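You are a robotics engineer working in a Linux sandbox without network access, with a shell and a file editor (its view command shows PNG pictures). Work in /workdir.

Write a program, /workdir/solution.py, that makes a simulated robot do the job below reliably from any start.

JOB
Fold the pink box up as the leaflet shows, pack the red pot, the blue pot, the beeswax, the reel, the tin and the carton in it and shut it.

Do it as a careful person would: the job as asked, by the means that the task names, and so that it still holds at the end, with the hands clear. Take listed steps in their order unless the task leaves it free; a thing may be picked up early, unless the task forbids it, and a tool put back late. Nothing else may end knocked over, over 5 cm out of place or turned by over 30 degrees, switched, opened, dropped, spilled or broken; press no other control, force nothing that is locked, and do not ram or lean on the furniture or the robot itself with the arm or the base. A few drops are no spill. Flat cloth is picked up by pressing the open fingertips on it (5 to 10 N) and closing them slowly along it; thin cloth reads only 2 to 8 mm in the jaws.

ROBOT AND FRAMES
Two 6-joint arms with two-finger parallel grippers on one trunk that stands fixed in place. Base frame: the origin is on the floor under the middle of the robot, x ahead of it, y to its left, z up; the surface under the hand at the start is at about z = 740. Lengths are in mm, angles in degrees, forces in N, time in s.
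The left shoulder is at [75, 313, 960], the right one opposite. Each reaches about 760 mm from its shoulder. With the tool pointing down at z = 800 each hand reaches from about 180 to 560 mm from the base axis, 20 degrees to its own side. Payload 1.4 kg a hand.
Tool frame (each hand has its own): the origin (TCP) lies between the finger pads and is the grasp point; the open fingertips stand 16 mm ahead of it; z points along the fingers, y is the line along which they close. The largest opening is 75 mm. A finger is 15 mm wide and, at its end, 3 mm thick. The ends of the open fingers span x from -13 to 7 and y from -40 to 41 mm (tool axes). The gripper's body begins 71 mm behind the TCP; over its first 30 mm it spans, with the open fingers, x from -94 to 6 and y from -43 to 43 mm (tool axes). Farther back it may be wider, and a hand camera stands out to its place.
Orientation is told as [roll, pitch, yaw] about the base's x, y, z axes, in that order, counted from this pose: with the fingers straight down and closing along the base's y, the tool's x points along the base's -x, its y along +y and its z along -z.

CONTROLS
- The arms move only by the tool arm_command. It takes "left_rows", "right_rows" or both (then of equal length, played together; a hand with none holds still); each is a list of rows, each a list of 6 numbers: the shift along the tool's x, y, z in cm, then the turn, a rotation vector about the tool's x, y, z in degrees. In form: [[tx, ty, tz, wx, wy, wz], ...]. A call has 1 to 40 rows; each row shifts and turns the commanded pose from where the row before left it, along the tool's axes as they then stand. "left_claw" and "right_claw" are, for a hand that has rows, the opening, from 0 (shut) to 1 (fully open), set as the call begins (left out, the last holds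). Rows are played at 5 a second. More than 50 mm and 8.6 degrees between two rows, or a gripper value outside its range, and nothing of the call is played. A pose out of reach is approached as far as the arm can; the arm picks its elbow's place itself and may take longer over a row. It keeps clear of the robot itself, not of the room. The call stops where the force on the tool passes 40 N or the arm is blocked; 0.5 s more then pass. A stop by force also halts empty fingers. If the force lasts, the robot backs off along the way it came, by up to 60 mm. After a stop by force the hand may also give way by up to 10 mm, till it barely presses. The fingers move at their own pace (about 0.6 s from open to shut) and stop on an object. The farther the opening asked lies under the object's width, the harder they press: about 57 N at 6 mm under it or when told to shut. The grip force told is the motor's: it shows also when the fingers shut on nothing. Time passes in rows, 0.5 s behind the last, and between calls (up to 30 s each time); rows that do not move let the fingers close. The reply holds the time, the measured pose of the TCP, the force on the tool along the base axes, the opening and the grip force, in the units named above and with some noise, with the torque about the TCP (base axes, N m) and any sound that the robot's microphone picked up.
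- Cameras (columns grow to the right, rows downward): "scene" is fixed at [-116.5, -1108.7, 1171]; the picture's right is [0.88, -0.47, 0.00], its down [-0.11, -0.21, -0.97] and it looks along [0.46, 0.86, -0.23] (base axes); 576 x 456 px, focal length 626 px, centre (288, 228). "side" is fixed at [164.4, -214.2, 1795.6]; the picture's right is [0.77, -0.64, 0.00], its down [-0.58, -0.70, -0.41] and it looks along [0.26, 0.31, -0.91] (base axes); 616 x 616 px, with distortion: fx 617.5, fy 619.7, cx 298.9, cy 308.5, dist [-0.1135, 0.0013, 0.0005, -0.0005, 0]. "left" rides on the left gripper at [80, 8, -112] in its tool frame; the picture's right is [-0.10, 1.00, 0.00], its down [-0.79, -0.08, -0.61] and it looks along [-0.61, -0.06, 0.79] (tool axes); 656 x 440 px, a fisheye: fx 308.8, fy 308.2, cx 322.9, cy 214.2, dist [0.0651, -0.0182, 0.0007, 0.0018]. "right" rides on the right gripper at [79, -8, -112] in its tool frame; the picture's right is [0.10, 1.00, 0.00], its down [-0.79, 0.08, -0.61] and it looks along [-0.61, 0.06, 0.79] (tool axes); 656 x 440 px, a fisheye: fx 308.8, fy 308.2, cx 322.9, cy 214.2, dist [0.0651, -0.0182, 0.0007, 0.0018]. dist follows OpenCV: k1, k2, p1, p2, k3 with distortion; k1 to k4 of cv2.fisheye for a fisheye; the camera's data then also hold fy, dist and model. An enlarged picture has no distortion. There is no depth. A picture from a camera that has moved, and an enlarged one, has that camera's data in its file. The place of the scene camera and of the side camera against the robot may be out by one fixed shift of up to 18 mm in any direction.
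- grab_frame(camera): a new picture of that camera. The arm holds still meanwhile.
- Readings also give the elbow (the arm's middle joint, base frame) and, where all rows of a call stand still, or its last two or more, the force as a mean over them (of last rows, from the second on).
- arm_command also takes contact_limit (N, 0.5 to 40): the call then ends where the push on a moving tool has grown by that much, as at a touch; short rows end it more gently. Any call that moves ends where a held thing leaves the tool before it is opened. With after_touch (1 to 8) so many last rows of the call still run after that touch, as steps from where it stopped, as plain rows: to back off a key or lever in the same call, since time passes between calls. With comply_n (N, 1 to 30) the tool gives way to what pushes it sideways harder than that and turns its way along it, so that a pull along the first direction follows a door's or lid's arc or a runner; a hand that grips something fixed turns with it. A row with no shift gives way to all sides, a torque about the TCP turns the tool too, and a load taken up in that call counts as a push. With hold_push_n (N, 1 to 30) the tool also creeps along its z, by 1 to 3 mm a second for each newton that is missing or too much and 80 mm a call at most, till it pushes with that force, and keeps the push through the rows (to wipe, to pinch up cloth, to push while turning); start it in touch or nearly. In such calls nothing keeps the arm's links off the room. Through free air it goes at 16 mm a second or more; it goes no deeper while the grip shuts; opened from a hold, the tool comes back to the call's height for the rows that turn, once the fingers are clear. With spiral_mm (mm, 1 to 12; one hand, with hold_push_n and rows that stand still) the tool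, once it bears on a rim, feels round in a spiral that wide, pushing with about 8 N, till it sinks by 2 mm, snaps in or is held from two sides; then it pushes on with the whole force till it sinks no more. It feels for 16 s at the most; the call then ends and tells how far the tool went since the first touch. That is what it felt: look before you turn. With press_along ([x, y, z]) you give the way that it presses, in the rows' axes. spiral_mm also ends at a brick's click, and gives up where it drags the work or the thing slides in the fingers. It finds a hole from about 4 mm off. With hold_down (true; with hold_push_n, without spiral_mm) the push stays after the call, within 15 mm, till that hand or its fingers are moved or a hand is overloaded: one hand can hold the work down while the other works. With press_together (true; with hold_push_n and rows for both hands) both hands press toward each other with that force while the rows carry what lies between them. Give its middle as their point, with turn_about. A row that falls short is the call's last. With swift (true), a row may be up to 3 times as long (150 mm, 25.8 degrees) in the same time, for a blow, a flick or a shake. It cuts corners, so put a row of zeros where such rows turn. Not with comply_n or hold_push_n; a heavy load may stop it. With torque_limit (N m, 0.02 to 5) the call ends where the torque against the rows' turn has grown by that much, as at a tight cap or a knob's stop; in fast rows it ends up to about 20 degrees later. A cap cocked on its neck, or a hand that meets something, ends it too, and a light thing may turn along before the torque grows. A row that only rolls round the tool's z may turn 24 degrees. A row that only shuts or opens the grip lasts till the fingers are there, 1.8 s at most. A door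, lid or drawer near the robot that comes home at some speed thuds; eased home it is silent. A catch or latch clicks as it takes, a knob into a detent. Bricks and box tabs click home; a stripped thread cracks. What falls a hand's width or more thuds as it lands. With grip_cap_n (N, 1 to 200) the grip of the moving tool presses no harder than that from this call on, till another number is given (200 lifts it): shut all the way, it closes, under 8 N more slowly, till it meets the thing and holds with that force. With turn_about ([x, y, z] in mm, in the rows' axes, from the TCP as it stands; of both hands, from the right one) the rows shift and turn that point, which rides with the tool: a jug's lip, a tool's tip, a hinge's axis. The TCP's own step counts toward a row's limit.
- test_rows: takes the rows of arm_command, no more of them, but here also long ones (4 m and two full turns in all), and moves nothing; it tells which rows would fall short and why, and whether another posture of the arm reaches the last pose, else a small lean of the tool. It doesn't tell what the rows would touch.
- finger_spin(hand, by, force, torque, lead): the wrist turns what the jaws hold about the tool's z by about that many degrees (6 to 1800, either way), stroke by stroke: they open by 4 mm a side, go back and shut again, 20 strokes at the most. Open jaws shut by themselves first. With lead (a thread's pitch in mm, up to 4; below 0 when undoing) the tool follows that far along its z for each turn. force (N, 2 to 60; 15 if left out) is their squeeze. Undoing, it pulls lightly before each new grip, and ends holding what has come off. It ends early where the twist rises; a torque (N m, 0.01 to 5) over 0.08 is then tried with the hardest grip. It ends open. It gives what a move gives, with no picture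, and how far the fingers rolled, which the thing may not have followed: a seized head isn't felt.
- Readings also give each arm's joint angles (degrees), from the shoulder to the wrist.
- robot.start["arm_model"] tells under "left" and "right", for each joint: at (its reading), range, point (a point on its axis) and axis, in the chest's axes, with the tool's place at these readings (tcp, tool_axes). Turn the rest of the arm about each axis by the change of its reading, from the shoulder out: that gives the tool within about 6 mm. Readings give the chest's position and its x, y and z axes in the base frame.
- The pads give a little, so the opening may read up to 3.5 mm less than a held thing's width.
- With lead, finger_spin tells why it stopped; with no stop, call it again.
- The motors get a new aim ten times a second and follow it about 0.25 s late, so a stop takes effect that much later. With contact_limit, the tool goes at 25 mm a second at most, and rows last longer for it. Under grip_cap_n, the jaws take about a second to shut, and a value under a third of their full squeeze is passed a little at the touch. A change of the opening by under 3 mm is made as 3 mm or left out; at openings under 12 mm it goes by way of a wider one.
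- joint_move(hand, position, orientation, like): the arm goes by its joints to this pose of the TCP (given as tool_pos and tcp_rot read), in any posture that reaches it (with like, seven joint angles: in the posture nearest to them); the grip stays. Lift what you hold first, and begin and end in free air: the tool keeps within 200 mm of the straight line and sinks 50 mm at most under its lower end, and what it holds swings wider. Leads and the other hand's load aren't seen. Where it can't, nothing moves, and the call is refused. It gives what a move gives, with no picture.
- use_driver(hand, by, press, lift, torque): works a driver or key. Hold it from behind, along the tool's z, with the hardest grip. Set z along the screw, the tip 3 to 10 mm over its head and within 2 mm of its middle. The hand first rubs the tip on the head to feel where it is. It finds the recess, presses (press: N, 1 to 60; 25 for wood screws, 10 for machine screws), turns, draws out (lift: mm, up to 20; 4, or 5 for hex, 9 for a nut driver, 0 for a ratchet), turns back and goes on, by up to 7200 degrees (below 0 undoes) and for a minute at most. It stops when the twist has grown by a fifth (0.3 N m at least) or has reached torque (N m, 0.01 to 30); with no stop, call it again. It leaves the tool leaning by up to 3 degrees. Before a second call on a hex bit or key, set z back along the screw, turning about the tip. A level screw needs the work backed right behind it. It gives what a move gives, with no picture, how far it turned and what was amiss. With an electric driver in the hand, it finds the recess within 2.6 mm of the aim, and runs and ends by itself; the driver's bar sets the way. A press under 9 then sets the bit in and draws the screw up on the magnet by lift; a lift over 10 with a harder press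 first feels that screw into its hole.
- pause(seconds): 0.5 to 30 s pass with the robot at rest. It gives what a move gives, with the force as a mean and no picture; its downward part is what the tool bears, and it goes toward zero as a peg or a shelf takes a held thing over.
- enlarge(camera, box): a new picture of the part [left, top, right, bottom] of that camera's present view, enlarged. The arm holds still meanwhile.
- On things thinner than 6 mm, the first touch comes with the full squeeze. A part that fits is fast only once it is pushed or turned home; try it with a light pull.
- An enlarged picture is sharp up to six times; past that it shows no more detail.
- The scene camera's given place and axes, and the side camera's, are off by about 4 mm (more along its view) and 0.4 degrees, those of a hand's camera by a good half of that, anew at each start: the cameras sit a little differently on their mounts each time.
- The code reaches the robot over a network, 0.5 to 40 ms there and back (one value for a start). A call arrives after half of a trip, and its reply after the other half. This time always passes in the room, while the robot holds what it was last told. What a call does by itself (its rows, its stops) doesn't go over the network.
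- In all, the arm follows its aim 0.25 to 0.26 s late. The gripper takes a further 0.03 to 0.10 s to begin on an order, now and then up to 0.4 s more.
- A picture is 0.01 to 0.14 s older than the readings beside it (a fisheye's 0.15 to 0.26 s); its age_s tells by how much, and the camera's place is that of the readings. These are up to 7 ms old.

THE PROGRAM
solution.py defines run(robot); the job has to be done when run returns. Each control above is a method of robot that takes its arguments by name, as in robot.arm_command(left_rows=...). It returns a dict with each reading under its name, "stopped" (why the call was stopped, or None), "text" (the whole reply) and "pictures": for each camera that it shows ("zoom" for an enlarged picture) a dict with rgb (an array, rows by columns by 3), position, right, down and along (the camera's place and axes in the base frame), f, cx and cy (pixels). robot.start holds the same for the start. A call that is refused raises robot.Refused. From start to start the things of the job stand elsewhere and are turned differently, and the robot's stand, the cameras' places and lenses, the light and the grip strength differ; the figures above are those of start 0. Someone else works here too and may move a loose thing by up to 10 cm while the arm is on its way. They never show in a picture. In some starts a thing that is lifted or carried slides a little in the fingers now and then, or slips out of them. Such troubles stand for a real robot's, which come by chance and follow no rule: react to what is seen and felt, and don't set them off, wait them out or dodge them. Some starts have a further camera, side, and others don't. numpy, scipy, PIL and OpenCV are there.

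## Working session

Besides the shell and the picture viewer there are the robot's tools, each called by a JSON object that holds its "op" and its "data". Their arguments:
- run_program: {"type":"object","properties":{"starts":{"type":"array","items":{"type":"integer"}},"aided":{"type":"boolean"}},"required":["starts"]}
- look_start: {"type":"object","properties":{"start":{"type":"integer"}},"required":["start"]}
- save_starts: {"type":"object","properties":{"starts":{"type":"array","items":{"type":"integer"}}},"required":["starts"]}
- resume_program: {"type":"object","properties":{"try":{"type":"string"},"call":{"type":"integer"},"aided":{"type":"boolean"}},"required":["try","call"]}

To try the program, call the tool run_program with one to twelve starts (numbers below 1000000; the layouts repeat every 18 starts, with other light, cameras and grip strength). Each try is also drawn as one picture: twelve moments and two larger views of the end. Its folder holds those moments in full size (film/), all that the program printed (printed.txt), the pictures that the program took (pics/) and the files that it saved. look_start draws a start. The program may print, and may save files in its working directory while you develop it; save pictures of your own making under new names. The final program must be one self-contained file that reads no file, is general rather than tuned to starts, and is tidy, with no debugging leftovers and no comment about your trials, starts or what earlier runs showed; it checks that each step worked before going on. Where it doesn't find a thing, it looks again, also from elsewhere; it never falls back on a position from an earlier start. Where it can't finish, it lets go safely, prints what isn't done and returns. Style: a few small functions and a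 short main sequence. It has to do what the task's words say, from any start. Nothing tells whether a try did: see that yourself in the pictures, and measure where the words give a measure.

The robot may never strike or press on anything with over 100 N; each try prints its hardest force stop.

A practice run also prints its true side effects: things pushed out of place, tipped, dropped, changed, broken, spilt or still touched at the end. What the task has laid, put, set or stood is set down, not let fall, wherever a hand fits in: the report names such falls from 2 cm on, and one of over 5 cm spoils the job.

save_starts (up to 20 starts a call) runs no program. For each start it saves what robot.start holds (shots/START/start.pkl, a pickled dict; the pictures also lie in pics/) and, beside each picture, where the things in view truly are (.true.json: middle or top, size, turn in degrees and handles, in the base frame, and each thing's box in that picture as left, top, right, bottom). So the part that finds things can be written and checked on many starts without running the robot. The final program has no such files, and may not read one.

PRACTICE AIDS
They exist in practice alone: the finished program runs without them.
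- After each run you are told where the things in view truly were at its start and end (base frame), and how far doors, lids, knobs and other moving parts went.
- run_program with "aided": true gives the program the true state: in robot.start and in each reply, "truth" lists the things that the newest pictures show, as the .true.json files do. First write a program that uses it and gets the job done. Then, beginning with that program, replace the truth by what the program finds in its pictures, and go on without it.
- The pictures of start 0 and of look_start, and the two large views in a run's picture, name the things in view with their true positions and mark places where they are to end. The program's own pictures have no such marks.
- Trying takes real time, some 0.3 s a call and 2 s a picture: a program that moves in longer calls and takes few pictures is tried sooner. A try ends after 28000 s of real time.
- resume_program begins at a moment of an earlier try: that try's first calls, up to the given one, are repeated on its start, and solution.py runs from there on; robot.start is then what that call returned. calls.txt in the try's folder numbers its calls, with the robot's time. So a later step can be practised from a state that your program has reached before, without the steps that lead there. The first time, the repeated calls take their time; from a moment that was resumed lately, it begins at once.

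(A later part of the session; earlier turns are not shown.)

```bash
cd /workdir; cat dev/f_sk.py
```

```text
def named(kind, s):
    return kind + '+-'[int(s < 0)]


def other(h):
    return HANDS[h == 'left']


def own(bot, h):
    """The box's axis that points to this hand's side."""
    return V if h == bot.back else -V


def near(bot):
    return -U * np.sign(bot.box[0, 0])


def finger(bot, tip, line, up, camera, half=0.0, force=(0, 0, 0)):
    """A waypoint in the box's frame: the fingertip `half` along the closing line lies at tip and exerts force."""
    R = bot.box[:3, :3]
    F = R @ np.asarray(force, float)
    return bot.box @ tool_at(tip - line * half, line, up, camera), np.r_[F, np.cross(R @ line * half, F)]


def claw(h, opening):
    return {} if opening is None else {h + '_claw': float(np.clip(opening / 75, 0, 1))}


def move(bot, h, way, opening=None, **options):
    return bot.go(**{h: way}, **claw(h, opening), **options)


def reach(bot, h, way, opening=None, **options):
    for _ in range(2):
        there = bot.swing(**{h: way[0] if isinstance(way, tuple) else way}, **claw(h, opening), grip_cap_n=200, **options)
        bot.anchor(h)
        if there:
            return


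def reaches(bot, h, T, margin=6):
    return bot.arms[h].posture(T, margin) is not None


def track(bot, h, way, most=5):
    """Follow waypoints against a resistance that is only roughly known, making up for the arm's lag as it shows."""
    arm, more = bot.arms[h], np.zeros(6)
    for T, push in way:
        move(bot, h, (T, push + more), step=8)
        report(bot, f'  track {rnd(bot.box[:3, :3].T @ (push + more)[:3])}', bot.box, [h])
        more[:3] += 0.7 * (arm.load - (push + more)[:3])
        more *= min(1, most / (np.linalg.norm(more) + 1e-6))


def hold(bot, h, v, lean=30, press=20, u=0):
    """Pin the box to the table with the shut fingertips."""
    def at(z, f=0):
        return finger(bot, np.array([u, v, z]), V, turned(UP, own(bot, h), lean), near(bot), 0, -f * UP)
    reach(bot, h, at(100), 0)
    move(bot, h, [at(15), at(9), at(5), at(2), at(3, press)], step=20, hold=1)
    bot.held = h, at(3, press)[1]
    report(bot, 'hold', bot.box, [h])


def let_go(bot, h):
    bot.held = None
    move(bot, h, [pose([0, 0, z]) @ bot.arms[h].now for z in (3, 100)], step=25)
    park(bot, h)


def park(bot, h):
    T = pose([270, 400 * bot.arms[h].side, 930], DOWN)
    if gap(bot.arms[h].goal, T)[0] > 10:
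        reach(bot, h, T)


def look(bot, h, v, groups, side=None, height=95):
    """Look at the box from over the place v along it, and note its pose and the angles of the creases named."""
    lean, side = (18, own(bot, h)) if side is None else (8, side)
    names = [n for group in groups for n in group.split()]
    for z in (height, height / 2 + 122):
        reach(bot, h, finger(bot, np.array([0, v, z]) + (lean < 10) * 0.4 * (z - 95) * side, np.cross(UP, side), turned(UP, side, lean), side), 75, hold=2)
        view, eye = View(bot.picture(h)), bot.arms[h].eye()
        keep(bot, 'look', h, view.pic, names=names, groups=groups, hulls=[g.hull(5) for g in bot.goods])
        for g in bot.goods:
            view.hide(apply(inv(eye), g.hull(5)))
        C, angles, wrong = rough_fit(view, inv(bot.box) @ eye, bot.angles, [group.split() for group in groups])
        if wrong < 0.08 + 0.06 * (angles['lid'] > 45):
            C, bot.angles = fine_fit(view, C, angles, names)
            B = eye @ inv(C)
            bot.box = flat_pose(*B[:2, 3], bearing(B[:, 0]))
            told(bot, names, wrong)
            return view.pic, eye
        print('   look failed', keep.n, round(wrong, 3))
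    raise Failed('the box does not look as it should')


def drag(bot, goal):
    """Slide the blank over the table under two fingertips, which go further than it has to because they creep on it."""
    start, ways, far = bot.box, {}, {}
    end = pose(blend(start, goal, 1.2)[:3, 3], blend(start, goal, 1.35)[:3, :3])
    for h, v in ((bot.front, -20), (bot.back, 225)):
        spot = np.array([0, v, CARD]) + near(bot) * np.clip(apply(blend(start, goal, 0.4), [0, v, 0])[0] - 345, -40, 40)
        home = max(((bot.arms[h].points[0] - apply(B, spot)) * [1, 1, 0] for B in (start, end)), key=np.linalg.norm)
        up, side = turned(UP, unit(home), np.clip(np.linalg.norm(home) / 4 - 105, 0, 35)), heading(115 * bot.arms[h].side)
        ways[h] = [tool_at(apply(blend(start, end, t), spot), np.cross(up, side), up, side) for t in np.linspace(0, 1, 4 + int(gap(start, end)[0] / 30))]
        far[h] = gap(ways[h][0], ways[h][-1])[0]
    press = {h: (4 + 6 * far[h] / max(far.values())) * UP for h in HANDS}
    bot.swing(**{h: pose(60 * UP) @ way[0] for h, way in ways.items()}, left_claw=0, right_claw=0)
    bot.go(**{h: [pose(10 * UP) @ way[0], way[0], (way[0], -press[h])] for h, way in ways.items()}, step=12)
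    pull = {h: 0.25 * press[h][2] * unit(way[1][:3, 3] - way[0][:3, 3]) for h, way in ways.items()}
    for i in [*range(1, len(ways[h]))] + [-1] * 6:
        bot.go(**{h: (way[i], pull[h] - press[h]) for h, way in ways.items()}, step=12)
        report(bot, f'drag {rnd(pull["left"]*10)} {rnd(pull["right"]*10)}', goal)
        lag = {h: (apply(way[i], TIP * UP) - apply(bot.arms[h].now, TIP * UP)) * [1, 1, 0] for h, way in ways.items()}
        if i < 0 and max(map(np.linalg.norm, lag.values())) < 4:
            break
        pull = {h: pull[h] + 0.13 * lag[h] for h in HANDS}
        pull = {h: f * min(1, press[h][2] / np.linalg.norm(f)) for h, f in pull.items()}
    bot.go(**{h: [(way[-1], -press[h]), way[-1], pose(80 * UP) @ way[-1]] for h, way in ways.items()})
    bot.box = goal


class Crease:
    """A crease of a panel that lies on the table, in the box's frame."""

    def __init__(self, name, h, point, out, width, camera, roll, tilt=0):
        self.name, self.h, self.out, self.width, self.camera, self.roll, self.tilt = name, h, out, width, camera, roll, tilt
        self.point = np.array([*point, 0.0])


def pry(bot, c, press=20):
    """One finger stands inside the crease, the other presses the panel's edge and lifts it."""
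    arm, angle = bot.arms[c.h], bot.angles[c.name]
    inside = 7 + angle / 4
    span = inside + c.width * cos(angle)

    def at(w, roll, f=press, lift=0, share=0):
        line, tilt = turned(c.out, UP, roll), c.tilt * max(0, roll - 20) / 28
        foot = c.point - inside * c.out + (CARD + lift + 4 * sin(tilt)) * UP
        return finger(bot, foot + share * w * line, line, turned(turned(UP, -c.out, roll), c.camera, tilt), c.camera, (share - 0.5) * w, -f * UP)

    wide = min(75, span + 10)
    reach(bot, c.h, at(wide, 8, 0, 70), wide)
    move(bot, c.h, [at(wide, -3.5, 0, z) for z in (45, 12, 7, 3, 0, -3)] + [at(wide, -3.5, 8, -1, 0.4)], step=15)
    report(bot, 'landed', bot.box, [c.h])
    move(bot, c.h, at(span - 2, -3.5, 8, -1, 0.4), span - 2, hold=1)
    report(bot, 'closed', bot.box, [c.h])
    move(bot, c.h, at(span - 2, -3.5, press, 0, 0.25))
    move(bot, c.h, at(span - 3, -3.5, press, 0, 0.25), 0, hold=3, grip_cap_n=14)
    report(bot, 'pry', bot.box, [c.h])
    for roll in np.arange(1, 4) * c.roll / 3:
        move(bot, c.h, at(arm.opening - 1, roll), turn=2.5)
        report(bot, f'rolled {roll:.0f}', bot.box, [c.h])
        if arm.opening < c.width / 2:
            break
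    move(bot, c.h, at(arm.opening, roll / 3, 10), turn=5)
    move(bot, c.h, at(0.5 * (arm.opening + wide), roll / 3, 8), wide, grip_cap_n=200)
    move(bot, c.h, [at(wide, roll / 6, 3), at(wide, 0, 0, 10), at(wide, 2, 0, 45), at(wide, 8, 0, 70)])


def sweep(bot, c, peak, press):
    """Bring a panel that stands off the table up and over with one finger, and press its crease."""
    angle, r = bot.angles[c.name], c.width - 9

    def at(x, z, f=(0, 0)):
        tilt = np.interp(x / c.width, (0.55, 0.85), (0, 4 + 2 * c.out @ near(bot)))
        line, up = turned(c.out, -UP, tilt), turned(turned(UP, c.out, tilt), c.camera, 10)
        return finger(bot, c.point + x * c.out + z * UP, line, up, c.camera, 37.5, f[0] * c.out + f[1] * UP)

    def on(t, f):
        if t < 90:
            return at(c.width * cos(t) + 1.5 * sin(t), max(3, c.width * sin(t) - 9), (-f, 0))
        return at(r * cos(t) + 1.5 * sin(t), 1.5 + r * sin(t) - 1.5 * cos(t), (-f * sin(t), f * cos(t)))

    x = c.width * cos(angle) + 13
    reach(bot, c.h, at(x, 75), 75)
    move(bot, c.h, [at(x, max(3, c.width * sin(angle) - 12)), on(angle, 0), on(angle, 1)], step=15)
    report(bot, 'at', bot.box, [c.h])
    track(bot, c.h, [on(t, min(1.5 + t / 38, (t - angle) / 8)) for t in (35, 55, 75, 95, 112, 126, 138) if angle + 5 < t <= peak])
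    if not press:
        return move(bot, c.h, [on(70, 0), on(40, 0), at(45, 80)], step=15)
    move(bot, c.h, (on(peak, 0)[0], at(0, 0, (-0.15 * press, -press))[1]), hold=1)
    report(bot, f'f={press}', bot.box, [c.h])
    move(bot, c.h, [on(peak - 10, 3), on(125, 1), on(105, 0), at(6, c.width), at(12, 80)], step=15)


def crease(bot, c, check, goal, peak, press):
    """Pry a panel up and fold it over till it rests at goal or beyond."""
    for _ in range(8):
        if bot.angles[c.name] >= goal:
            return
        if bot.angles[c.name] < 12:
            pry(bot, c)
        else:
            sweep(bot, c, peak, press)
            peak, press = min(peak + 4, 165), min(press + 4, 24) * (press > 0)
        check()
    raise Failed(f'the {c.name} does not stay folded')


def fold_sides(bot):
    h = bot.front
    check = lambda: look(bot, h, -90, ['side+', 'side-', 'fear+', 'fear-'])
    hold(bot, bot.back, 62, u=15 * near(bot)[0])
    check()
    for s in -near(bot)[0] * np.array([1, -1]):
        c = Crease(named('side', s), h, (76.5 * s, -45), s * U, 48, -V, 42, 22 * (s == near(bot)[0]))
        crease(bot, c, check, 87, 152, 22)
    let_go(bot, bot.back)


def on_ear(bot, name, spot, up, camera, angle, lift=0):
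    """The tool's pose with the fingers on both faces of an ear, given on the flat blank."""
    T = panel_poses({'side+': 92, 'side-': 92, name: angle})[name]
    R = T[:3, :3]
    return bot.box @ tool_at(apply(T, [*spot, CARD / 2]) + lift * R @ up, R[:, 2], R @ up, R @ camera)


def turn_ear(bot, h, kind, s):
    """Take an ear by its faces and turn it in as far as the wrist goes."""
    name, d = named(kind, s), own(bot, h)
    angle, ways = bot.angles[name], []
    for camera in (d, -d):
        at = lambda t, lift=0, camera=camera: on_ear(bot, name, (s * 107, d[1] * 120), s * U, camera, t, lift)
        span = [t for t in np.linspace(angle, 145, 25) if reaches(bot, h, at(t)) and reaches(bot, h, at(t, 45))]
        if span and span[0] < angle + 32:
            ways.append((span[np.argmax(np.diff(span + [999]) > 12)], span[0], at))
    if not ways:
        raise Failed(f'the {name} is out of reach')
    peak, first, at = max(ways, key=lambda way: way[0])
    rest = 0.6 * (peak - 20)
    askew = lambda lift: pose(at(angle, lift)[:3, 3], at(first)[:3, :3])
    reach(bot, h, askew(45), 30 + (first - angle) / 4)
    move(bot, h, [askew(0), at(first)], step=15)
    move(bot, h, at(first), 0, hold=3)
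    report(bot, f'pinched {name} {angle:.0f} {first:.0f} {peak:.0f}', bot.box, [h])
    move(bot, h, [at(t) for a, b in ((first, peak), (peak, rest)) for t in [*np.linspace(a, b, int(abs(b - a) / 6) + 2), b]])
    move(bot, h, at(rest), 24, hold=1)
    move(bot, h, at(rest, 45), step=15)


def set_ear(bot, h, kind, s):
    """Lead an ear on with one finger, then squeeze it against its side wall so that it stays square."""
    d, wide = own(bot, h), 56
    def at(angle, z=31, f=0):
        along, out = turned(d, -s * U, angle), turned(s * U, d, angle)
        tip = 76.5 * s * U + 78.6 * d + 41 * along + np.interp(angle, (90, 135), (7, 3)) * out + z * UP
        return finger(bot, tip, s * U, turned(UP, d, 25), d, -wide / 2, -f * out)
    angle = bot.angles[named(kind, s)]
    reach(bot, h, at(angle - 22, 85), wide)
    move(bot, h, [at(angle - 22), at(angle)] + [at(t, f=1.2) for t in range(90, 136, 15)], step=12, hold=1)
    report(bot, 'led', bot.box, [h])
    move(bot, h, at(135), 0, hold=5)
    report(bot, 'squeezed', bot.box, [h])
    move(bot, h, at(135), wide, hold=2)
    move(bot, h, [at(t) for t in (120, 105, 90, 75)] + [at(75, 85)], step=15)


def fold_ears(bot, h, kind):
    d, ears = own(bot, h)[1], [kind + '+', kind + '-']
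    park(bot, h)
    hold(bot, other(h), -d * 112)
    for _ in range(6):
        look(bot, h, d * 75, ['side+', 'side-', *ears])
        if min(bot.angles[n] for n in ears) >= 84:
            park(bot, h)
            return let_go(bot, other(h))
        for s, name in zip((1, -1), ears):
            if bot.angles[name] < 84:
                (turn_ear if bot.angles[name] < 55 else set_ear)(bot, h, kind, s)
    raise Failed('the ears do not stay turned in')


def raise_front(bot, h, camera):
    """Slide the lower finger under the front and stand the front wall up."""
    def at(x, z, f=(0, 0), lean=50):
        return finger(bot, np.array([0, -81.5 - x, z]), turned(V, UP, lean), turned(UP, -V, lean), camera, -37.5, [0, f[0], f[1]])
    reach(bot, h, at(116, 60, lean=45), 75)
    move(bot, h, [at(114, 6), at(112, 1, (0, -5)), at(101, 1, (2, -5)), at(90, 1, (2, -4))], step=10, hold=1)
    report(bot, 'edge', bot.box, [h])
    for w in (at(84, 25, (1, 1)), at(60, 35, (1, 1)), at(32, 37, (1.5, 1.5), 45), at(10, 40, (3, 1), 45)):
        move(bot, h, w, step=8)
        report(bot, 'front', bot.box, [h])
    move(bot, h, [at(35, 45, lean=45), at(125, 60, lean=45)], step=12)
    report(bot, 'front rest', bot.box, [h])


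def roll_front(bot, h, camera):
    """With one finger behind the front wall, press the inner wall down and squeeze its tabs into the slots."""
    def at(a, b, f=(0, 0)):
        A, B = (np.array([0, -81.5 + p[0], p[1]]) for p in (a, b))
        line = unit(A - B)
        return finger(bot, (A + B) / 2, line, np.cross(U, line), camera, 0, [0, *f]), np.linalg.norm(A - B)
    def on(front, total, r=35):
        T = panel_poses({'front': front, 'roll': total})['inner']
        return apply(T, [0, -135.5 - r, 0])[1:] + [81.5, 0]
    front, total = bot.angles['front'], bot.angles['roll']
    pair = lambda a, f=(0, 0): at(a, a - [39, 39], f)
    first = on(front, total)
    reach(bot, h, pair(first + [-45, 20])[0], 55)
    move(bot, h, [pair(first - [30, 0])[0], pair(first)[0]], step=15)
    report(bot, 'touch', bot.box, [h])
    for a, f in ((on(65, total + 8), (0.5, 0)), (on(83, total + 18), (1.5, -0.5)), (on(83, 45), (1, -2)), (on(80, 70), (0, -4))):
        move(bot, h, pair(a, f)[0], step=8)
        report(bot, 'up', bot.box, [h])
    for a, t, f in ((82, 90, (-1, -5)), (82, 105, (-1.5, -5)), (84, 120, (-1.5, -5)), (86, 135, (-1.5, -5)), (88, 150, (-1.5, -5))):
        way, w = at(on(a, t, 37), (-1.5 - 20 * cos(a), 20), f)
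        move(bot, h, way, w, turn=4, hold=1)
        report(bot, f'roll {t} w={w:.0f}', bot.box, [h])
    move(bot, h, at((20, 12), (-1.5, 12), (0, -2))[0], 21, hold=1)
    report(bot, 'low', bot.box, [h])
    checkpoint(bot, 'low')
    lock_front(bot, h, camera)


def lock_front(bot, h, camera):
    """Squeeze the two walls together, and stroke the inner one down so that its tabs enter the slots."""
    at = lambda z, f=0, v=-78.5: finger(bot, np.array([0, v, z]), V, UP, camera, 0, -f * UP)
    move(bot, h, at(19), 0, hold=4)
    report(bot, 'squeeze', bot.box, [h])
    move(bot, h, at(19, 15), 0, hold=1, grip_cap_n=20)
    report(bot, 'stroke', bot.box, [h])
    move(bot, h, at(12, 27), hold=2)
    report(bot, 'stroke', bot.box, [h])
    move(bot, h, at(12))
    move(bot, h, at(14, 0, -74), 30, hold=2, grip_cap_n=200)
    report(bot, 'open', bot.box, [h])
    move(bot, h, at(75, 0, -74), step=15)


def seat_front(bot, h):
    """Press on the top of the rolled wall till its tabs are home."""
    on = lambda z, f=0: finger(bot, np.array([0, -75, z]), U, UP, -V, 0, -f * UP)
    reach(bot, h, on(75), 60)
    move(bot, h, [on(58), on(53), on(48), on(48, 22)], hold=2, step=10)
    report(bot, 'seated', bot.box, [h])
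    move(bot, h, [on(52), on(90)])


def fold_front(bot):
    h, clicks = bot.front, bot.clicks
    if not bot.held: hold(bot, bot.back, 36, 20)
    for _ in range(12):
        look(bot, h, -120, ['front roll'], near(bot))
        if bot.angles['front'] > 80 and bot.clicks > clicks + 1:
            bot.angles['roll'] = 180.0
            park(bot, h)
            return let_go(bot, bot.back)
        if bot.angles['roll'] > 160 or bot.angles['front'] > 80 and bot.clicks > clicks:
            move(bot, h, [finger(bot, np.array([0, -74, z]), V, UP, near(bot)) for z in (75, 19)], 30, step=15)
            lock_front(bot, h, near(bot))
            seat_front(bot, h)
        elif bot.angles['front'] > 30:
            checkpoint(bot, 'raised')
            roll_front(bot, h, near(bot))
            seat_front(bot, h)
        elif bot.angles['front'] + bot.angles['roll'] > 7:
            raise_front(bot, h, near(bot))
        else:
            pry(bot, Crease('roll', h, (0, -129.5), -V, 53.2, near(bot), 36), 18)
    raise Failed('the front wall is not locked')


def fold_lid_edges(bot):
    h = bot.back
    check = lambda: look(bot, h, 265, ['wing+', 'wing-'])
    hold(bot, bot.front, 142)
    check()
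    for s in -near(bot)[0] * np.array([1, -1]):
        crease(bot, Crease(named('wing', s), h, (72.2 * s, 235), s * U, 40, V, 44, 12 * (s == near(bot)[0])), check, 88, 163, 12)
    checkpoint(bot, 'wings')
    crease(bot, Crease('flap', h, (0, 283), V, 39.6, near(bot), 38), lambda: look(bot, h, 300, ['flap'], near(bot)), 40, 95, 0)
    park(bot, h)
    let_go(bot, bot.front)
```

```bash
cd /workdir; cat dev/g_lid.py dev/z_main.py dev/d_dev.py dev/d2_look.py; cat /tmp/x3.py /tmp/x2.py
```

```text
def grip_front(bot):
    h = bot.front
    at = lambda z, f=0: finger(bot, np.array([0, -78.5, z]), V, UP, near(bot), 0, -f * UP)
    reach(bot, h, at(100), 28)
    move(bot, h, [at(60), at(27)], step=15)
    move(bot, h, at(27), 0, hold=3)
    move(bot, h, at(27, 6))
    bot.held = h, at(27, 6)[1]
    report(bot, 'gripped', bot.box, [h])


def free_front(bot):
    h = bot.front
    at = lambda z: finger(bot, np.array([0, -78.5, z]), V, UP, near(bot))
    bot.held = None
    move(bot, h, at(27), 28, hold=2)
    move(bot, h, [at(62), finger(bot, np.array([0, -140, 70]), V, turned(UP, -V, 20), near(bot))], step=20)


def steer(bot, goals, more, tries=3):
    """Go to waypoints against loads that are only roughly known; `more` gathers the push that makes up for the lag."""
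    for i in range(tries):
        bot.go(step=8, **{h: (T, push + more[h]) for h, (T, push) in goals.items()})
        late = [bot.arms[h] for h, (T, _) in goals.items() if gap(bot.arms[h].now, T)[0] > 1.8]
        for arm in late:
            push = more[arm.name] + 0.7 * np.linalg.solve(arm.give(arm.aim), arm.aim - arm.q)
            more[arm.name] = push * min(1, 30 / gap(arm.command(arm.aim, 0, push), arm.chain(arm.aim)[0])[0])
        if not late:
            break
    report(bot, f'  steer {i}', bot.box, list(goals))


def on_lid(back, lid, s, off=0.0):
    return apply(panel_poses({'back': back, 'lid': lid})['lid'], [0, 129.5 + s, -off])


def on_flap(back, lid, flap, r):
    return apply(panel_poses({'back': back, 'lid': lid, 'flap': flap})['flap'], [0, 283 + r, 0])


def behind_lid(bot, tip, slope, f=0.0):
    """A waypoint for the shut fingers that push the lid up from below, the lid standing at slope."""
    side = turned(V, near(bot), np.clip(95 - slope, 0, 35))
    return finger(bot, tip, side, turned(UP, side, np.clip(150 - slope, 0, 62)), near(bot), 0, f * turned(UP, -V, slope))


def lid_path(bot, slope=0):
    """Waypoints that push the lid up from the slope it has."""
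    steps = ((24, 14, 140), (36, 21, 130), (48, 27, 125), (60, 32, 115), (70, 36, 100), (82, 34, 75))
    return [behind_lid(bot, on_lid(b, l, s), b + l, b / 40) for b, l, s in steps if b + l > slope]


def push_lid(bot):
    """While one hand holds the front wall, the other pushes the lid up from behind, and the back wall with it."""
    h, back, lid = bot.back, bot.angles['back'], bot.angles['lid']
    park(bot, h)
    grip_front(bot)
    if back + lid < 25:
        reach(bot, h, behind_lid(bot, np.array([0, 335, 90]), 0), 0)
        move(bot, h, [behind_lid(bot, np.array([0, v, z]), 0) for v, z in ((330, 12), (297, 7))], step=15)
        way = [behind_lid(bot, on_flap(b, l, bot.angles['flap'], 14), b + l, 0.5) for b, l in ((8, 4), (16, 9))]
    else:
        reach(bot, h, behind_lid(bot, np.array([0, 310, 110]), 40), 0)
        way = [behind_lid(bot, on_lid(back, lid, 125, 20), back + lid)]
    move(bot, h, way + lid_path(bot, back + lid), step=12, hold=1)
    report(bot, 'upright', bot.box)


def raise_back(bot):
    for _ in range(3):
        push_lid(bot)
        move(bot, bot.back, [T for T, _ in lid_path(bot)[-2:0:-1]] + [behind_lid(bot, np.array([0, 310, 110]), 40)], step=15)
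        park(bot, bot.back)
        free_front(bot)
        look(bot, bot.front, -20, ['back lid'])
        if bot.angles['back'] > 25:
            bot.hands = [bot.front]
            return
    raise Failed('the back wall does not stand')


def astride(bot, slope, back, press=2.5, stop=0.0, off=0.0):
    """A waypoint with one finger on the lid and the other behind the back wall."""
    heel = apply(panel_poses({'back': back})['back'], [0, 81.5 + 39, 0])
    toe = min((on_lid(back, slope - back, s) for s in range(55, 90)), key=lambda p: abs(np.linalg.norm(p - heel) - 76))
    line = unit(toe - heel)
    up = np.cross(line, U)
    return finger(bot, heel + off * up, line, up, near(bot), -37.5, press * turned(UP, -V, slope) - stop * V)


def ahead(bot, v, z, force=(0, 0, 0)):
    """A waypoint for the shut fingers that lean in from the front."""
    return finger(bot, np.array([0, v, z]), V, turned(UP, -V, 42), near(bot), 0, force)


def lag(bot, h, way):
    """How far the hand stands behind this waypoint, along the box."""
    return (apply(bot.arms[h].now, TIP * UP) - apply(way[0], TIP * UP)) @ bot.box[:3, 1]


def clamp(bot, steps):
    """Clamp the box between the finger at its back and the other hand; gives the shift of the former against the model."""
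    front = lambda f: ahead(bot, -85.2, 30, f * V)
    move(bot, bot.front, [ahead(bot, -140, 35), front(0.7)], 0, step=15)
    for slope, back, f, off in steps:
        way = astride(bot, slope, back, 2.4, f, off)
        bot.go(step=8, hold=1, **{bot.back: way, bot.front: front(f + 0.7)}, **claw(bot.back, 75))
        report(bot, 'clamp', bot.box)
    bot.box = bot.box @ pose(lag(bot, bot.front, front(0)) * V)
    return pose(lag(bot, bot.back, astride(bot, slope, back)) * bot.box[:3, 1])


def tuck_flap(bot, shift, deeper):
    """Bend the flap in with a fingertip and lead it down behind the front wall, while the other hand lowers the lid and takes the push."""
    h, guide, rest, box, more = bot.back, bot.front, bot.angles['flap'], bot.box, dict.fromkeys(HANDS, NO_PUSH)

    def backing(slope, press=2.6, stop=0.0):
        T, push = astride(bot, slope, 90, press, stop)
        return shift @ box @ inv(bot.box) @ T, push

    def on(slope, flap, f=0.0, lift=0.0):
        tip = on_flap(90, slope - 90, flap, 29) + 2 * turned(V, UP, slope + flap - 90)
        return ahead(bot, tip[1], tip[2] + lift, f * turned(V, -UP, 270 - slope - flap))

    steer(bot, {h: backing(154), guide: ahead(bot, -91, 30)}, more)
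    move(bot, guide, [ahead(bot, -140, 35), ahead(bot, -155, 130), on(154, rest, 0, 30), on(154, rest, 0, 8)], step=15)
    for slope, flap, press in ((154, rest, 2.3), (155, 64, 1.3), (155, 77, 1), (155, 89, 1.2), (156, 99, 1.7), (159, 103, 2.2), (163, 106, 2.6), (167, 105, 2.8), (170, 102, 2.8)):
        f = np.clip((flap - rest) / 12, 0.3, 4)
        steer(bot, {h: backing(slope, press, 0.9 * f), guide: on(slope, flap + deeper * (flap > 90), f)}, more)
        bot.box = box @ pose(lag(bot, h, backing(slope)) * V)
    steer(bot, {h: backing(173), guide: ahead(bot, -82, 60)}, more)
    move(bot, guide, [ahead(bot, -130, 85), ahead(bot, -150, 115)], step=15)
    report(bot, 'left', bot.box)


def flap_juts(bot):
    """How far the flap shows beyond the line of the front wall's foot, which is taken from the wall's bare end."""
    h = bot.front
    reach(bot, h, finger(bot, np.array([0, -112, 110]), V, turned(UP, near(bot), 8), near(bot)), 75, hold=2)
    pic = bot.picture(h)
    keep(bot, 'flap', h, pic)
    X, rgb = overhead(pic, pose(TABLE * UP) @ inv(bot.box) @ bot.arms[h].eye(), (0, -85), 95, 0.5)
    u, card = X[:, 0, 0] * near(bot)[0], cv2.morphologyEx(np.uint8(pink(rgb)), cv2.MORPH_OPEN, np.ones((3, 3)))[:, 90:]
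    edge, end = card.argmax(1) * 0.5, u[card[:, :130].any(1)].max()
    middle = np.abs(u - end + 80) < 35
    line = np.polyval(np.polyfit(u[middle], edge[middle], 1), u)
    return np.median((edge - line)[np.abs(u - end + 9) < 5])


def shut_lid(bot):
    h = bot.back
    push_lid(bot)
    free_front(bot)
    steps = ((135, 70, 0, 10), (135, 70, 0, 0), (142, 82, 1.5, 0), (148, 90, 3, 0), (154, 90, 3, 0))
    for deeper in (0, 4, 8, 4, 12):
        tuck_flap(bot, clamp(bot, steps), deeper)
        juts = flap_juts(bot)
        print('   juts', keep.n, juts)
        if juts < 3.5:
            break
        move(bot, h, astride(bot, 154, 86), step=8)
        bot.angles['flap'], steps = 50.0, steps[-1:]
    else:
        raise Failed('the flap does not go in')
    for press, stop in ((7, 1), (11, 2)):
        move(bot, h, astride(bot, 181, 89, press, stop), hold=1)
        report(bot, f'push {press}', bot.box, [h])
    move(bot, h, [pose(bot.box[:3, :3] @ d) @ bot.arms[h].now for d in (3 * V + 4 * UP, 40 * V + 50 * UP, 150 * V + 90 * UP)], step=15)
    report(bot, 'off', bot.box, [h])
    park(bot, h)
    bot.angles.update(back=88, lid=93, flap=87)
    look(bot, bot.front, 0, ['back lid'], near(bot), 230)
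    if bot.angles['back'] + bot.angles['lid'] < 172:
        raise Failed('the lid does not stay shut')


def find_box(bot, shots=()):
    """Calibrate both arms on the flat blank and note where it lies."""
    for stances in (SIGHTS, SURVEYS[:2] + SIGHTS, SIGHTS):
        shots = list(shots)
        for stance in stances:
            shift = 0 if bot.box is None else np.clip(0.6 * apply(bot.box, [0, 70, 0])[1] - 15, -130, 130)
            stand(bot, stance, shift, left_claw=0, right_claw=0)
            shots += sight(bot)
        if min(sum(shot[0] == h for shot in shots) for h in HANDS) > 2:
            worst = calibrate(bot, bot.shots[:1] + [shots])
            print('calibrated', len(shots), round(worst, 1), bot.box[:2, 3], round(bearing(bot.box[:, 0]), 1), truth(bot.last)[0])
            if worst < 5:
                if truth(bot.last)[0]: bot.delta = bot.box @ inv(true_box(bot.last))
                return bot.shots.append(shots)
        shots = []
    raise Failed('the box is not to be seen')


def find_all(bot):
    find_box(bot, sight(bot, bot.robot.start['pictures']))
    survey(bot, bot.goods)
    way = np.sign(bot.box[0, 0])
    bot.back, bot.front = HANDS[::int(way)]
    bot.home = flat_pose(385, -40 * way, 90 - 90 * way)


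def lay_out(bot):
    """Make room, and slide the blank to where both hands can work on it."""
    for _ in range(7):
        clear_table(bot)
        far, askew = gap(bot.box, bot.home)
        if far < 14 and askew < 4:
            return
        drag(bot, bot.home)
        find_box(bot)
    raise Failed('the box does not slide into reach')


STEPS = [('found', find_all), ('cleared', clear_table), ('laid', lay_out), ('sides', fold_sides), ('fears', lambda bot: fold_ears(bot, bot.front, 'fear')), ('bears', lambda bot: fold_ears(bot, bot.back, 'bear')),
         ('tray', fold_front), ('edges', fold_lid_edges), ('gathered', gather), ('open', raise_back),
         ('packed', lambda bot: [pack(bot, g) for g in bot.goods]), ('done', shut_lid)]


def run(robot):
    names = [n for n, _ in STEPS]
    if FROM:
        bot = resume(robot, *FROM)
    else:
        bot = Bot(Counted(robot))
        bot.goods, bot.shots, bot.spots, bot.angles = goods(), [], None, dict.fromkeys([*NAMES, 'roll'], 0.0)
    try:
        for name, step in STEPS[names.index({'raised': 'bears', 'wings': 'tray'}.get(FROM[1], FROM[1])) + 1 if FROM else 0:names.index(UPTO) + 1]:
            step(bot)
            checkpoint(bot, name)
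    except (Failed, robot.Refused) as e:
        print('FAILED', e)


import pickle, sys
np.set_printoptions(suppress=True, precision=2, linewidth=170)
LOG = open('log.txt', 'w', buffering=1)
SHORT = {'left side': 'side-', 'right side': 'side+', 'left front ear': 'fear-', 'right front ear': 'fear+', 'left back ear': 'bear-', 'right back ear': 'bear+',
         'left lid wing': 'wing-', 'right lid wing': 'wing+', 'front wall': 'front', 'wall top': 'top', 'inner wall': 'inner', 'back wall': 'back', 'lid': 'lid', 'lid flap': 'flap'}


def print(*a):
    LOG.write(' '.join(str(x) for x in a) + '\n')


def truth(r):
    t = {x['name']: x for x in r.get('truth', [])}
    b = t.get('pink box')
    return (b and (*b['centre'], b['yaw'], b['tilt'])), {SHORT[k[9:]]: v['now'] for k, v in t.items() if k[9:] in SHORT}


def true_box(r):
    b = truth(r)[0]
    return flat_pose(b[0], b[1], b[3])


def tip_pose(p, yaw, lean=(0, 0), at=(0, 0, TIP)):
    """lean: where the fingers point, as degrees toward +x and +y."""
    R = rotv([lean[1], -lean[0], 0]) @ rpy(0, 0, yaw)
    return pose(np.asarray(p, float) - R @ at, R)


def rnd(x):
    return '(' + ','.join(f'{v:.0f}' for v in x) + ')'


def report(bot, tag, B, hands=HANDS):
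    s = f'{tag}'
    for h in hands:
        a = bot.arms[h]
        n, g = apply(inv(B) @ a.now, [0, 0, TIP]), apply(inv(B) @ a.goal, [0, 0, TIP])
        s += f' {h[0]} {rnd(n)} d{rnd(n - g)} e{rnd(B[:3, :3].T @ vec(a.now[:3, :3] @ a.goal[:3, :3].T) * 10)} F{rnd(-B[:3, :3].T @ a.force)} o{a.opening:.0f}'
    b, ang = truth(bot.reply)
    old, bot.told = getattr(bot, 'told', {}), {**getattr(bot, 'told', {}), **ang}
    print(s, '|', b and [round(b[i]) for i in (0, 1, 2, 3)], ' '.join(f'{k}={v:.1f}' for k, v in sorted(ang.items()) if abs(v - old.get(k, 0)) > 1.5 or k in getattr(bot, 'watch', ())), *heard(bot))


def heard(bot):
    return [l for l in bot.reply["text"].splitlines() if "hear" in l or "click" in l]


def full(bot):
    a = truth(snap(bot, bot.box, 'scene', 45, (-65, -60, 35)))[1]
    a.update(truth(snap(bot, bot.box, 'side', 45, (65, -60, 35)))[1])
    print('      ', ' '.join(f'{k}={v:.1f}' for k, v in sorted(a.items()) if abs(v) > .5))


def snap(bot, B, cam='side', w=170, at=(0, 0, 20)):
    p = bot.robot.start['pictures'].get(cam) or bot.cams[cam]
    c = apply(inv(cam_pose(p)) @ B, at)
    q, r = project(p, c), w / c[2] * p['f']
    H, W = p['rgb'].shape[:2]
    return bot.robot.enlarge(camera=cam, box=[int(max(0, q[0] - r)), int(max(0, q[1] - r)), int(min(W, q[0] + r)), int(min(H, q[1] + r))])


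def keep(bot, tag, h, pic, **more):
    arm = bot.arms[h]
    keep.n = getattr(keep, 'n', 0) + 1
    pickle.dump(dict(tag=tag, h=h, pic=pic, q=arm.q, C=arm.now @ arm.mount, opening=arm.opening, box=bot.box, angles=dict(getattr(bot, 'angles', {})),
                     truth=bot.last.get('truth') if hasattr(bot, 'last') else None, **more), open(f'k{keep.n:03d}_{tag}.pkl', 'wb'))


class Counted:
    def __init__(self, robot, n=0, start=None):
        self.seen = {}
        self.r, self.n, self.start, self.Refused = robot, n, start or robot.start, robot.Refused

    def __getattr__(self, k):
        def call(**kw):
            self.n += 1
            r = getattr(self.r, k)(**kw)
            self.seen.update(truth(r)[1])
            return r
        return call


def checkpoint(bot, name):
    state = {k: v for k, v in bot.__dict__.items() if k not in ('robot', 'arms', 'fit', 'goods', 'last')}
    pickle.dump((bot.robot.n, bot.robot.start, {h: a.__dict__ for h, a in bot.arms.items()}, state, [g.__dict__ for g in bot.goods]), open(f'ck_{name}.pkl', 'wb'))
    print('CHECKPOINT', name, bot.robot.n, f"t={bot.reply['time_s']:.0f}")


def resume(robot, run, name):
    import glob
    n, start, arms, state, things = pickle.load(open(sorted(glob.glob(f'/workdir/runs/{run}*/ck_{name}.pkl'), key=len)[0], 'rb'))
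    bot = Bot(Counted(robot, n, start))
    bot.__dict__.update(state)
    bot.goods = goods()
    for g, t in zip(bot.goods, things):
        g.spot, g.yaw = t['spot'], t['yaw']
    for h in HANDS:
        bot.arms[h].__dict__.update(arms[h])
    return bot


def true_spot(bot, good):
    for t in bot.last.get('truth', []):
        if t['name'] == good.name and hasattr(bot, 'delta'):
            return apply(bot.delta, t['centre']).round(1), t['yaw'], t.get('tilt')


def told(bot, names, wrong):
    b, a = truth(bot.last)[0], dict(bot.robot.seen)
    if 'top' in a and 'inner' in a:
        a['roll'] = a['top'] + a['inner']
    print('   look', keep.n, f"t={bot.reply['time_s']:.0f} wrong={wrong:.3f}", rnd([*bot.box[:2, 3], bearing(bot.box[:, 0])]), b and rnd(b), ' '.join(f'{n}={bot.angles[n]:.1f}/{a.get(n, np.nan):.0f}' for n in names))
_report=report
def report(bot,tag,B,hands=HANDS):
    bot.watch=('front','top','inner')
    _report(bot,tag+f" g{bot.reply[bot.front+'_grip_force']:.0f}/{bot.arms[bot.front].opening:.1f}",B,hands)
def lock_front(bot,h,camera):
    at = lambda z, f=0, v=-78.5: finger(bot, np.array([0, v, z]), V, UP, camera, 0, -f * UP)
    for cap in (4,5,6,7,9,12,15):
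        move(bot, h, at(19,2,-77), 0, hold=7, grip_cap_n=cap)
        report(bot, f'cap {cap}', bot.box, [h])
    for f in (8,12,16,20):
        move(bot, h, at(19, f), 0, hold=1)
        report(bot, f'stroke {f}', bot.box, [h])
    raise Failed('end')
_steer=steer
_report=report
def report(bot,tag,B,hands=HANDS):
    bot.watch=('back','lid','flap')
    _report(bot,tag,B,hands)
    if SPY and (tag.startswith('  steer') or tag in ('in','left','off')):
        keep(bot,'spy',bot.front,snap(bot,bot.box,'scene',110,(0,-20,60))['pictures']['zoom'])
SPY=0
```

```bash
cd /workdir; ls runs | tail -12; cut -c1-260 runs/081_start12/log.txt | tail -70
```

```text
079_start16
079_start2
079_start8
080_start1
080_start10
080_start12
080_start13
080_start16
080_start17
080_start2
080_start8
081_start12
hold g38/0.0 l (-3,37,1) d(-3,1,-2) e(5,5,0) F(1,-2,-24) o0 | [381, -42, 741, -2] bear+=91.5 bear-=92.7 front=0.0 side+=86.0 side-=86.3
   look 1 t=527 wrong=0.011 (380,-39,-2) (381,-43,741,-2,0) front=0.0/0 roll=1.3/nan
landed g0/71.0 r (-1,-158,1) d(-1,-1,1) e(-2,6,3) F(-2,-0,-9) o71 | [381, -43, 741, -2] front=0.0 inner=0.0 top=0.7
closed g0/58.7 r (-2,-157,1) d(-2,-6,0) e(-10,8,2) F(2,4,-8) o59 | [381, -43, 741, -2] front=-0.1 inner=0.0 top=0.7
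pry g11/53.1 r (-2,-156,-1) d(-2,-5,-2) e(-11,11,-0) F(-1,2,-17) o53 | [381, -43, 741, -2] front=-0.1 inner=0.0 top=0.7
rolled 12 g10/51.2 r (-2,-155,6) d(-2,-7,-2) e(-16,8,-3) F(0,2,-19) o51 | [381, -43, 741, -2] front=-0.2 inner=9.4 top=9.2
rolled 24 g14/47.5 r (-2,-152,11) d(-2,-7,-2) e(-20,10,-3) F(1,3,-20) o48 | [381, -43, 741, -2] front=-0.3 inner=22.0 top=10.2
   stop:  [('right hand out of reach, approached as far as the arm can', 'row 5 (row 5: the arm would meet the other arm; short by 4.0 mm and 2.0 degrees)')]
rolled 36 g10/39.9 r (-2,-153,15) d(0,0,0) e(0,0,0) F(1,5,-17) o40 | [381, -43, 741, -2] fear+=94.8 front=-0.2 inner=32.6 top=8.3
   look 2 t=550 wrong=0.011 (376,-44,-1) (381,-43,741,-2,0) front=-1.4/0 roll=10.7/9
edge g0/74.9 r (3,-157,29) d(3,-10,-0) e(-19,-3,-9) F(-1,7,-6) o75 | [381, -43, 741, -2] front=0.2 inner=10.2 top=-1.0
front g1/74.9 r (-2,-140,55) d(-2,2,1) e(2,6,-2) F(-3,1,2) o75 | [381, -43, 741, -2] front=7.7 inner=18.1 top=4.1
front g1/74.9 r (0,-124,61) d(0,-6,-3) e(-16,-1,-2) F(-3,5,2) o75 | [381, -43, 741, -2] front=13.0 inner=23.6 top=7.5
front g1/74.9 r (2,-97,62) d(2,-10,-2) e(-23,-5,-11) F(-2,5,1) o75 | [381, -43, 741, -2] fear+=91.5 front=32.8 inner=18.4 top=5.9
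front g1/74.9 r (2,-67,72) d(2,-2,6) e(-8,-9,-5) F(1,4,-0) o75 | [381, -43, 741, -2] front=68.8 inner=14.7 top=1.8
front rest g0/74.9 r (0,-179,86) d(0,1,-1) e(0,2,3) F(4,-2,-1) o75 | [381, -43, 741, -2] front=31.2 inner=14.6 top=1.8
   look 3 t=568 wrong=0.025 (379,-39,-2) (381,-43,741,-2,0) front=29.0/31 roll=19.5/16
edge g0/74.9 r (1,-157,29) d(1,-10,-0) e(-20,-2,-9) F(-2,8,-6) o75 | [381, -43, 741, -2] front=31.2 inner=14.6 top=1.7
front g0/74.9 r (-5,-137,59) d(-5,4,5) e(13,10,-3) F(1,-1,2) o75 | [381, -43, 741, -2] front=31.2 inner=14.6 top=1.7
front g0/74.9 r (-0,-113,69) d(-0,4,5) e(12,5,-3) F(-2,1,0) o75 | [381, -43, 741, -2] front=32.9 inner=14.6 top=1.7
front g0/74.9 r (-1,-88,71) d(-1,-1,7) e(4,6,-9) F(-1,5,-2) o75 | [381, -43, 741, -2] front=52.4 inner=14.6 top=1.6
front g0/74.9 r (-1,-58,83) d(-1,7,17) e(21,5,-1) F(2,2,-4) o75 | [381, -43, 741, -2] front=89.1 inner=14.6 top=1.6
front rest g0/74.9 r (-2,-180,86) d(-2,-0,-1) e(2,2,-1) F(2,-1,0) o75 | [381, -43, 741, -2] front=41.9 inner=14.6 top=1.6
   look 4 t=586 wrong=0.013 (379,-39,-2) (381,-43,741,-2,0) front=40.2/42 roll=18.9/16
CHECKPOINT raised 297 t=586
touch g0/54.8 r (-2,-162,46) d(-2,-1,-1) e(-2,1,-2) F(-4,2,2) o55 | [381, -43, 741, -2] front=42.8 inner=14.4 top=1.4
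up g0/54.8 r (-1,-124,64) d(-1,-1,-2) e(1,1,-1) F(-3,2,2) o55 | [381, -43, 741, -2] front=70.0 inner=15.2 top=2.4
up g0/54.8 r (-1,-88,68) d(-1,1,1) e(2,2,-1) F(-1,2,1) o55 | [381, -43, 741, -2] front=90.6 inner=18.7 top=4.7
up g1/54.8 r (-1,-85,64) d(-1,0,0) e(3,-2,-2) F(-2,1,-3) o55 | [381, -43, 741, -2] front=90.6 inner=23.2 top=7.2
up g1/55.1 r (-3,-79,53) d(-2,-2,-1) e(4,8,-5) F(-2,3,-6) o55 | [381, -43, 741, -2] front=90.6 inner=34.4 top=14.7
roll 90 w=55 g2/55.1 r (-3,-70,37) d(-3,-3,-3) e(-0,8,-3) F(-1,1,-5) o55 | [381, -43, 741, -2] front=90.6 inner=40.3 top=41.6
roll 105 w=49 g2/49.5 r (-2,-70,33) d(-2,-3,-3) e(-2,6,-1) F(-0,-1,-2) o50 | [381, -43, 741, -2] fear+=94.1 front=90.4 inner=41.7 top=59.5
roll 120 w=42 g1/42.6 r (-2,-72,26) d(-2,-5,-4) e(-7,3,-2) F(-0,-1,-2) o43 | [381, -43, 741, -2] front=90.6 inner=41.6 top=82.8
roll 135 w=35 g1/34.6 r (-3,-71,20) d(-3,-3,-4) e(-3,7,-1) F(3,1,-5) o35 | [381, -43, 741, -2] fear+=90.0 fear-=90.0 front=88.2 inner=42.9 top=96.9
roll 150 w=27 g1/27.1 r (-2,-72,16) d(-2,-2,-4) e(2,8,0) F(2,0,-4) o27 | [381, -43, 741, -2] front=88.5 inner=54.5 top=97.3
   stop: stopped in row 3 (right hand): the held thing left the tool; the comma []
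low g2/21.1 r (-2,-72,13) d(-2,0,1) e(2,6,-1) F(-2,-1,-5) o21 | [381, -42, 741, -2] front=88.6 inner=76.3 top=87.0
CHECKPOINT low 311 t=608
cap 4 g2/19.1 r (-2,-75,14) d(-2,2,-5) e(3,2,-0) F(-2,-2,0) o19 | [381, -42, 741, -2] front=88.6 inner=83.9 top=82.0
cap 5 g3/19.1 r (-2,-75,14) d(-2,2,-5) e(3,2,-0) F(-2,-2,1) o19 | [381, -42, 741, -2] front=88.6 inner=83.9 top=82.0
cap 6 g3/19.1 r (-2,-75,14) d(-2,2,-5) e(3,2,-0) F(-2,-2,1) o19 | [381, -42, 741, -2] front=88.6 inner=83.9 top=82.0
cap 7 g5/18.8 r (-2,-75,14) d(-2,2,-5) e(3,2,-0) F(-2,-2,2) o19 | [381, -42, 741, -2] front=88.6 inner=83.9 top=82.0
cap 9 g8/18.5 r (-2,-75,14) d(-2,2,-5) e(2,2,-0) F(-2,-1,1) o18 | [381, -42, 741, -2] front=88.7 inner=85.1 top=81.2
cap 12 g8/18.5 r (-2,-75,14) d(-2,2,-5) e(2,2,-0) F(-2,-1,2) o18 | [381, -42, 741, -2] front=88.7 inner=85.4 top=81.0
cap 15 g11/17.5 r (-2,-76,14) d(-2,1,-5) e(2,2,-0) F(-0,-0,1) o18 | [381, -42, 741, -2] front=89.2 inner=89.1 top=78.3
stroke 8 g11/16.5 r (-1,-76,13) d(-1,2,-6) e(3,-1,0) F(-3,-2,-6) o16 | [381, -42, 741, -2] front=89.1 inner=92.7 top=76.3
stroke 12 g10/15.2 r (-2,-77,13) d(-2,2,-7) e(3,-0,0) F(1,-1,-7) o15 | [381, -42, 741, -2] front=89.0 inner=96.1 top=74.5
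stroke 16 g12/14.9 r (-2,-77,12) d(-1,1,-7) e(3,-1,0) F(-2,-2,-13) o15 | [381, -42, 741, -2] front=89.1 inner=97.7 top=73.6
stroke 20 g13/14.5 r (-2,-77,11) d(-2,1,-8) e(3,-0,0) F(-1,-1,-17) o14 | [381, -42, 741, -2] front=89.1 inner=98.1 top=73.4
FAILED end
```

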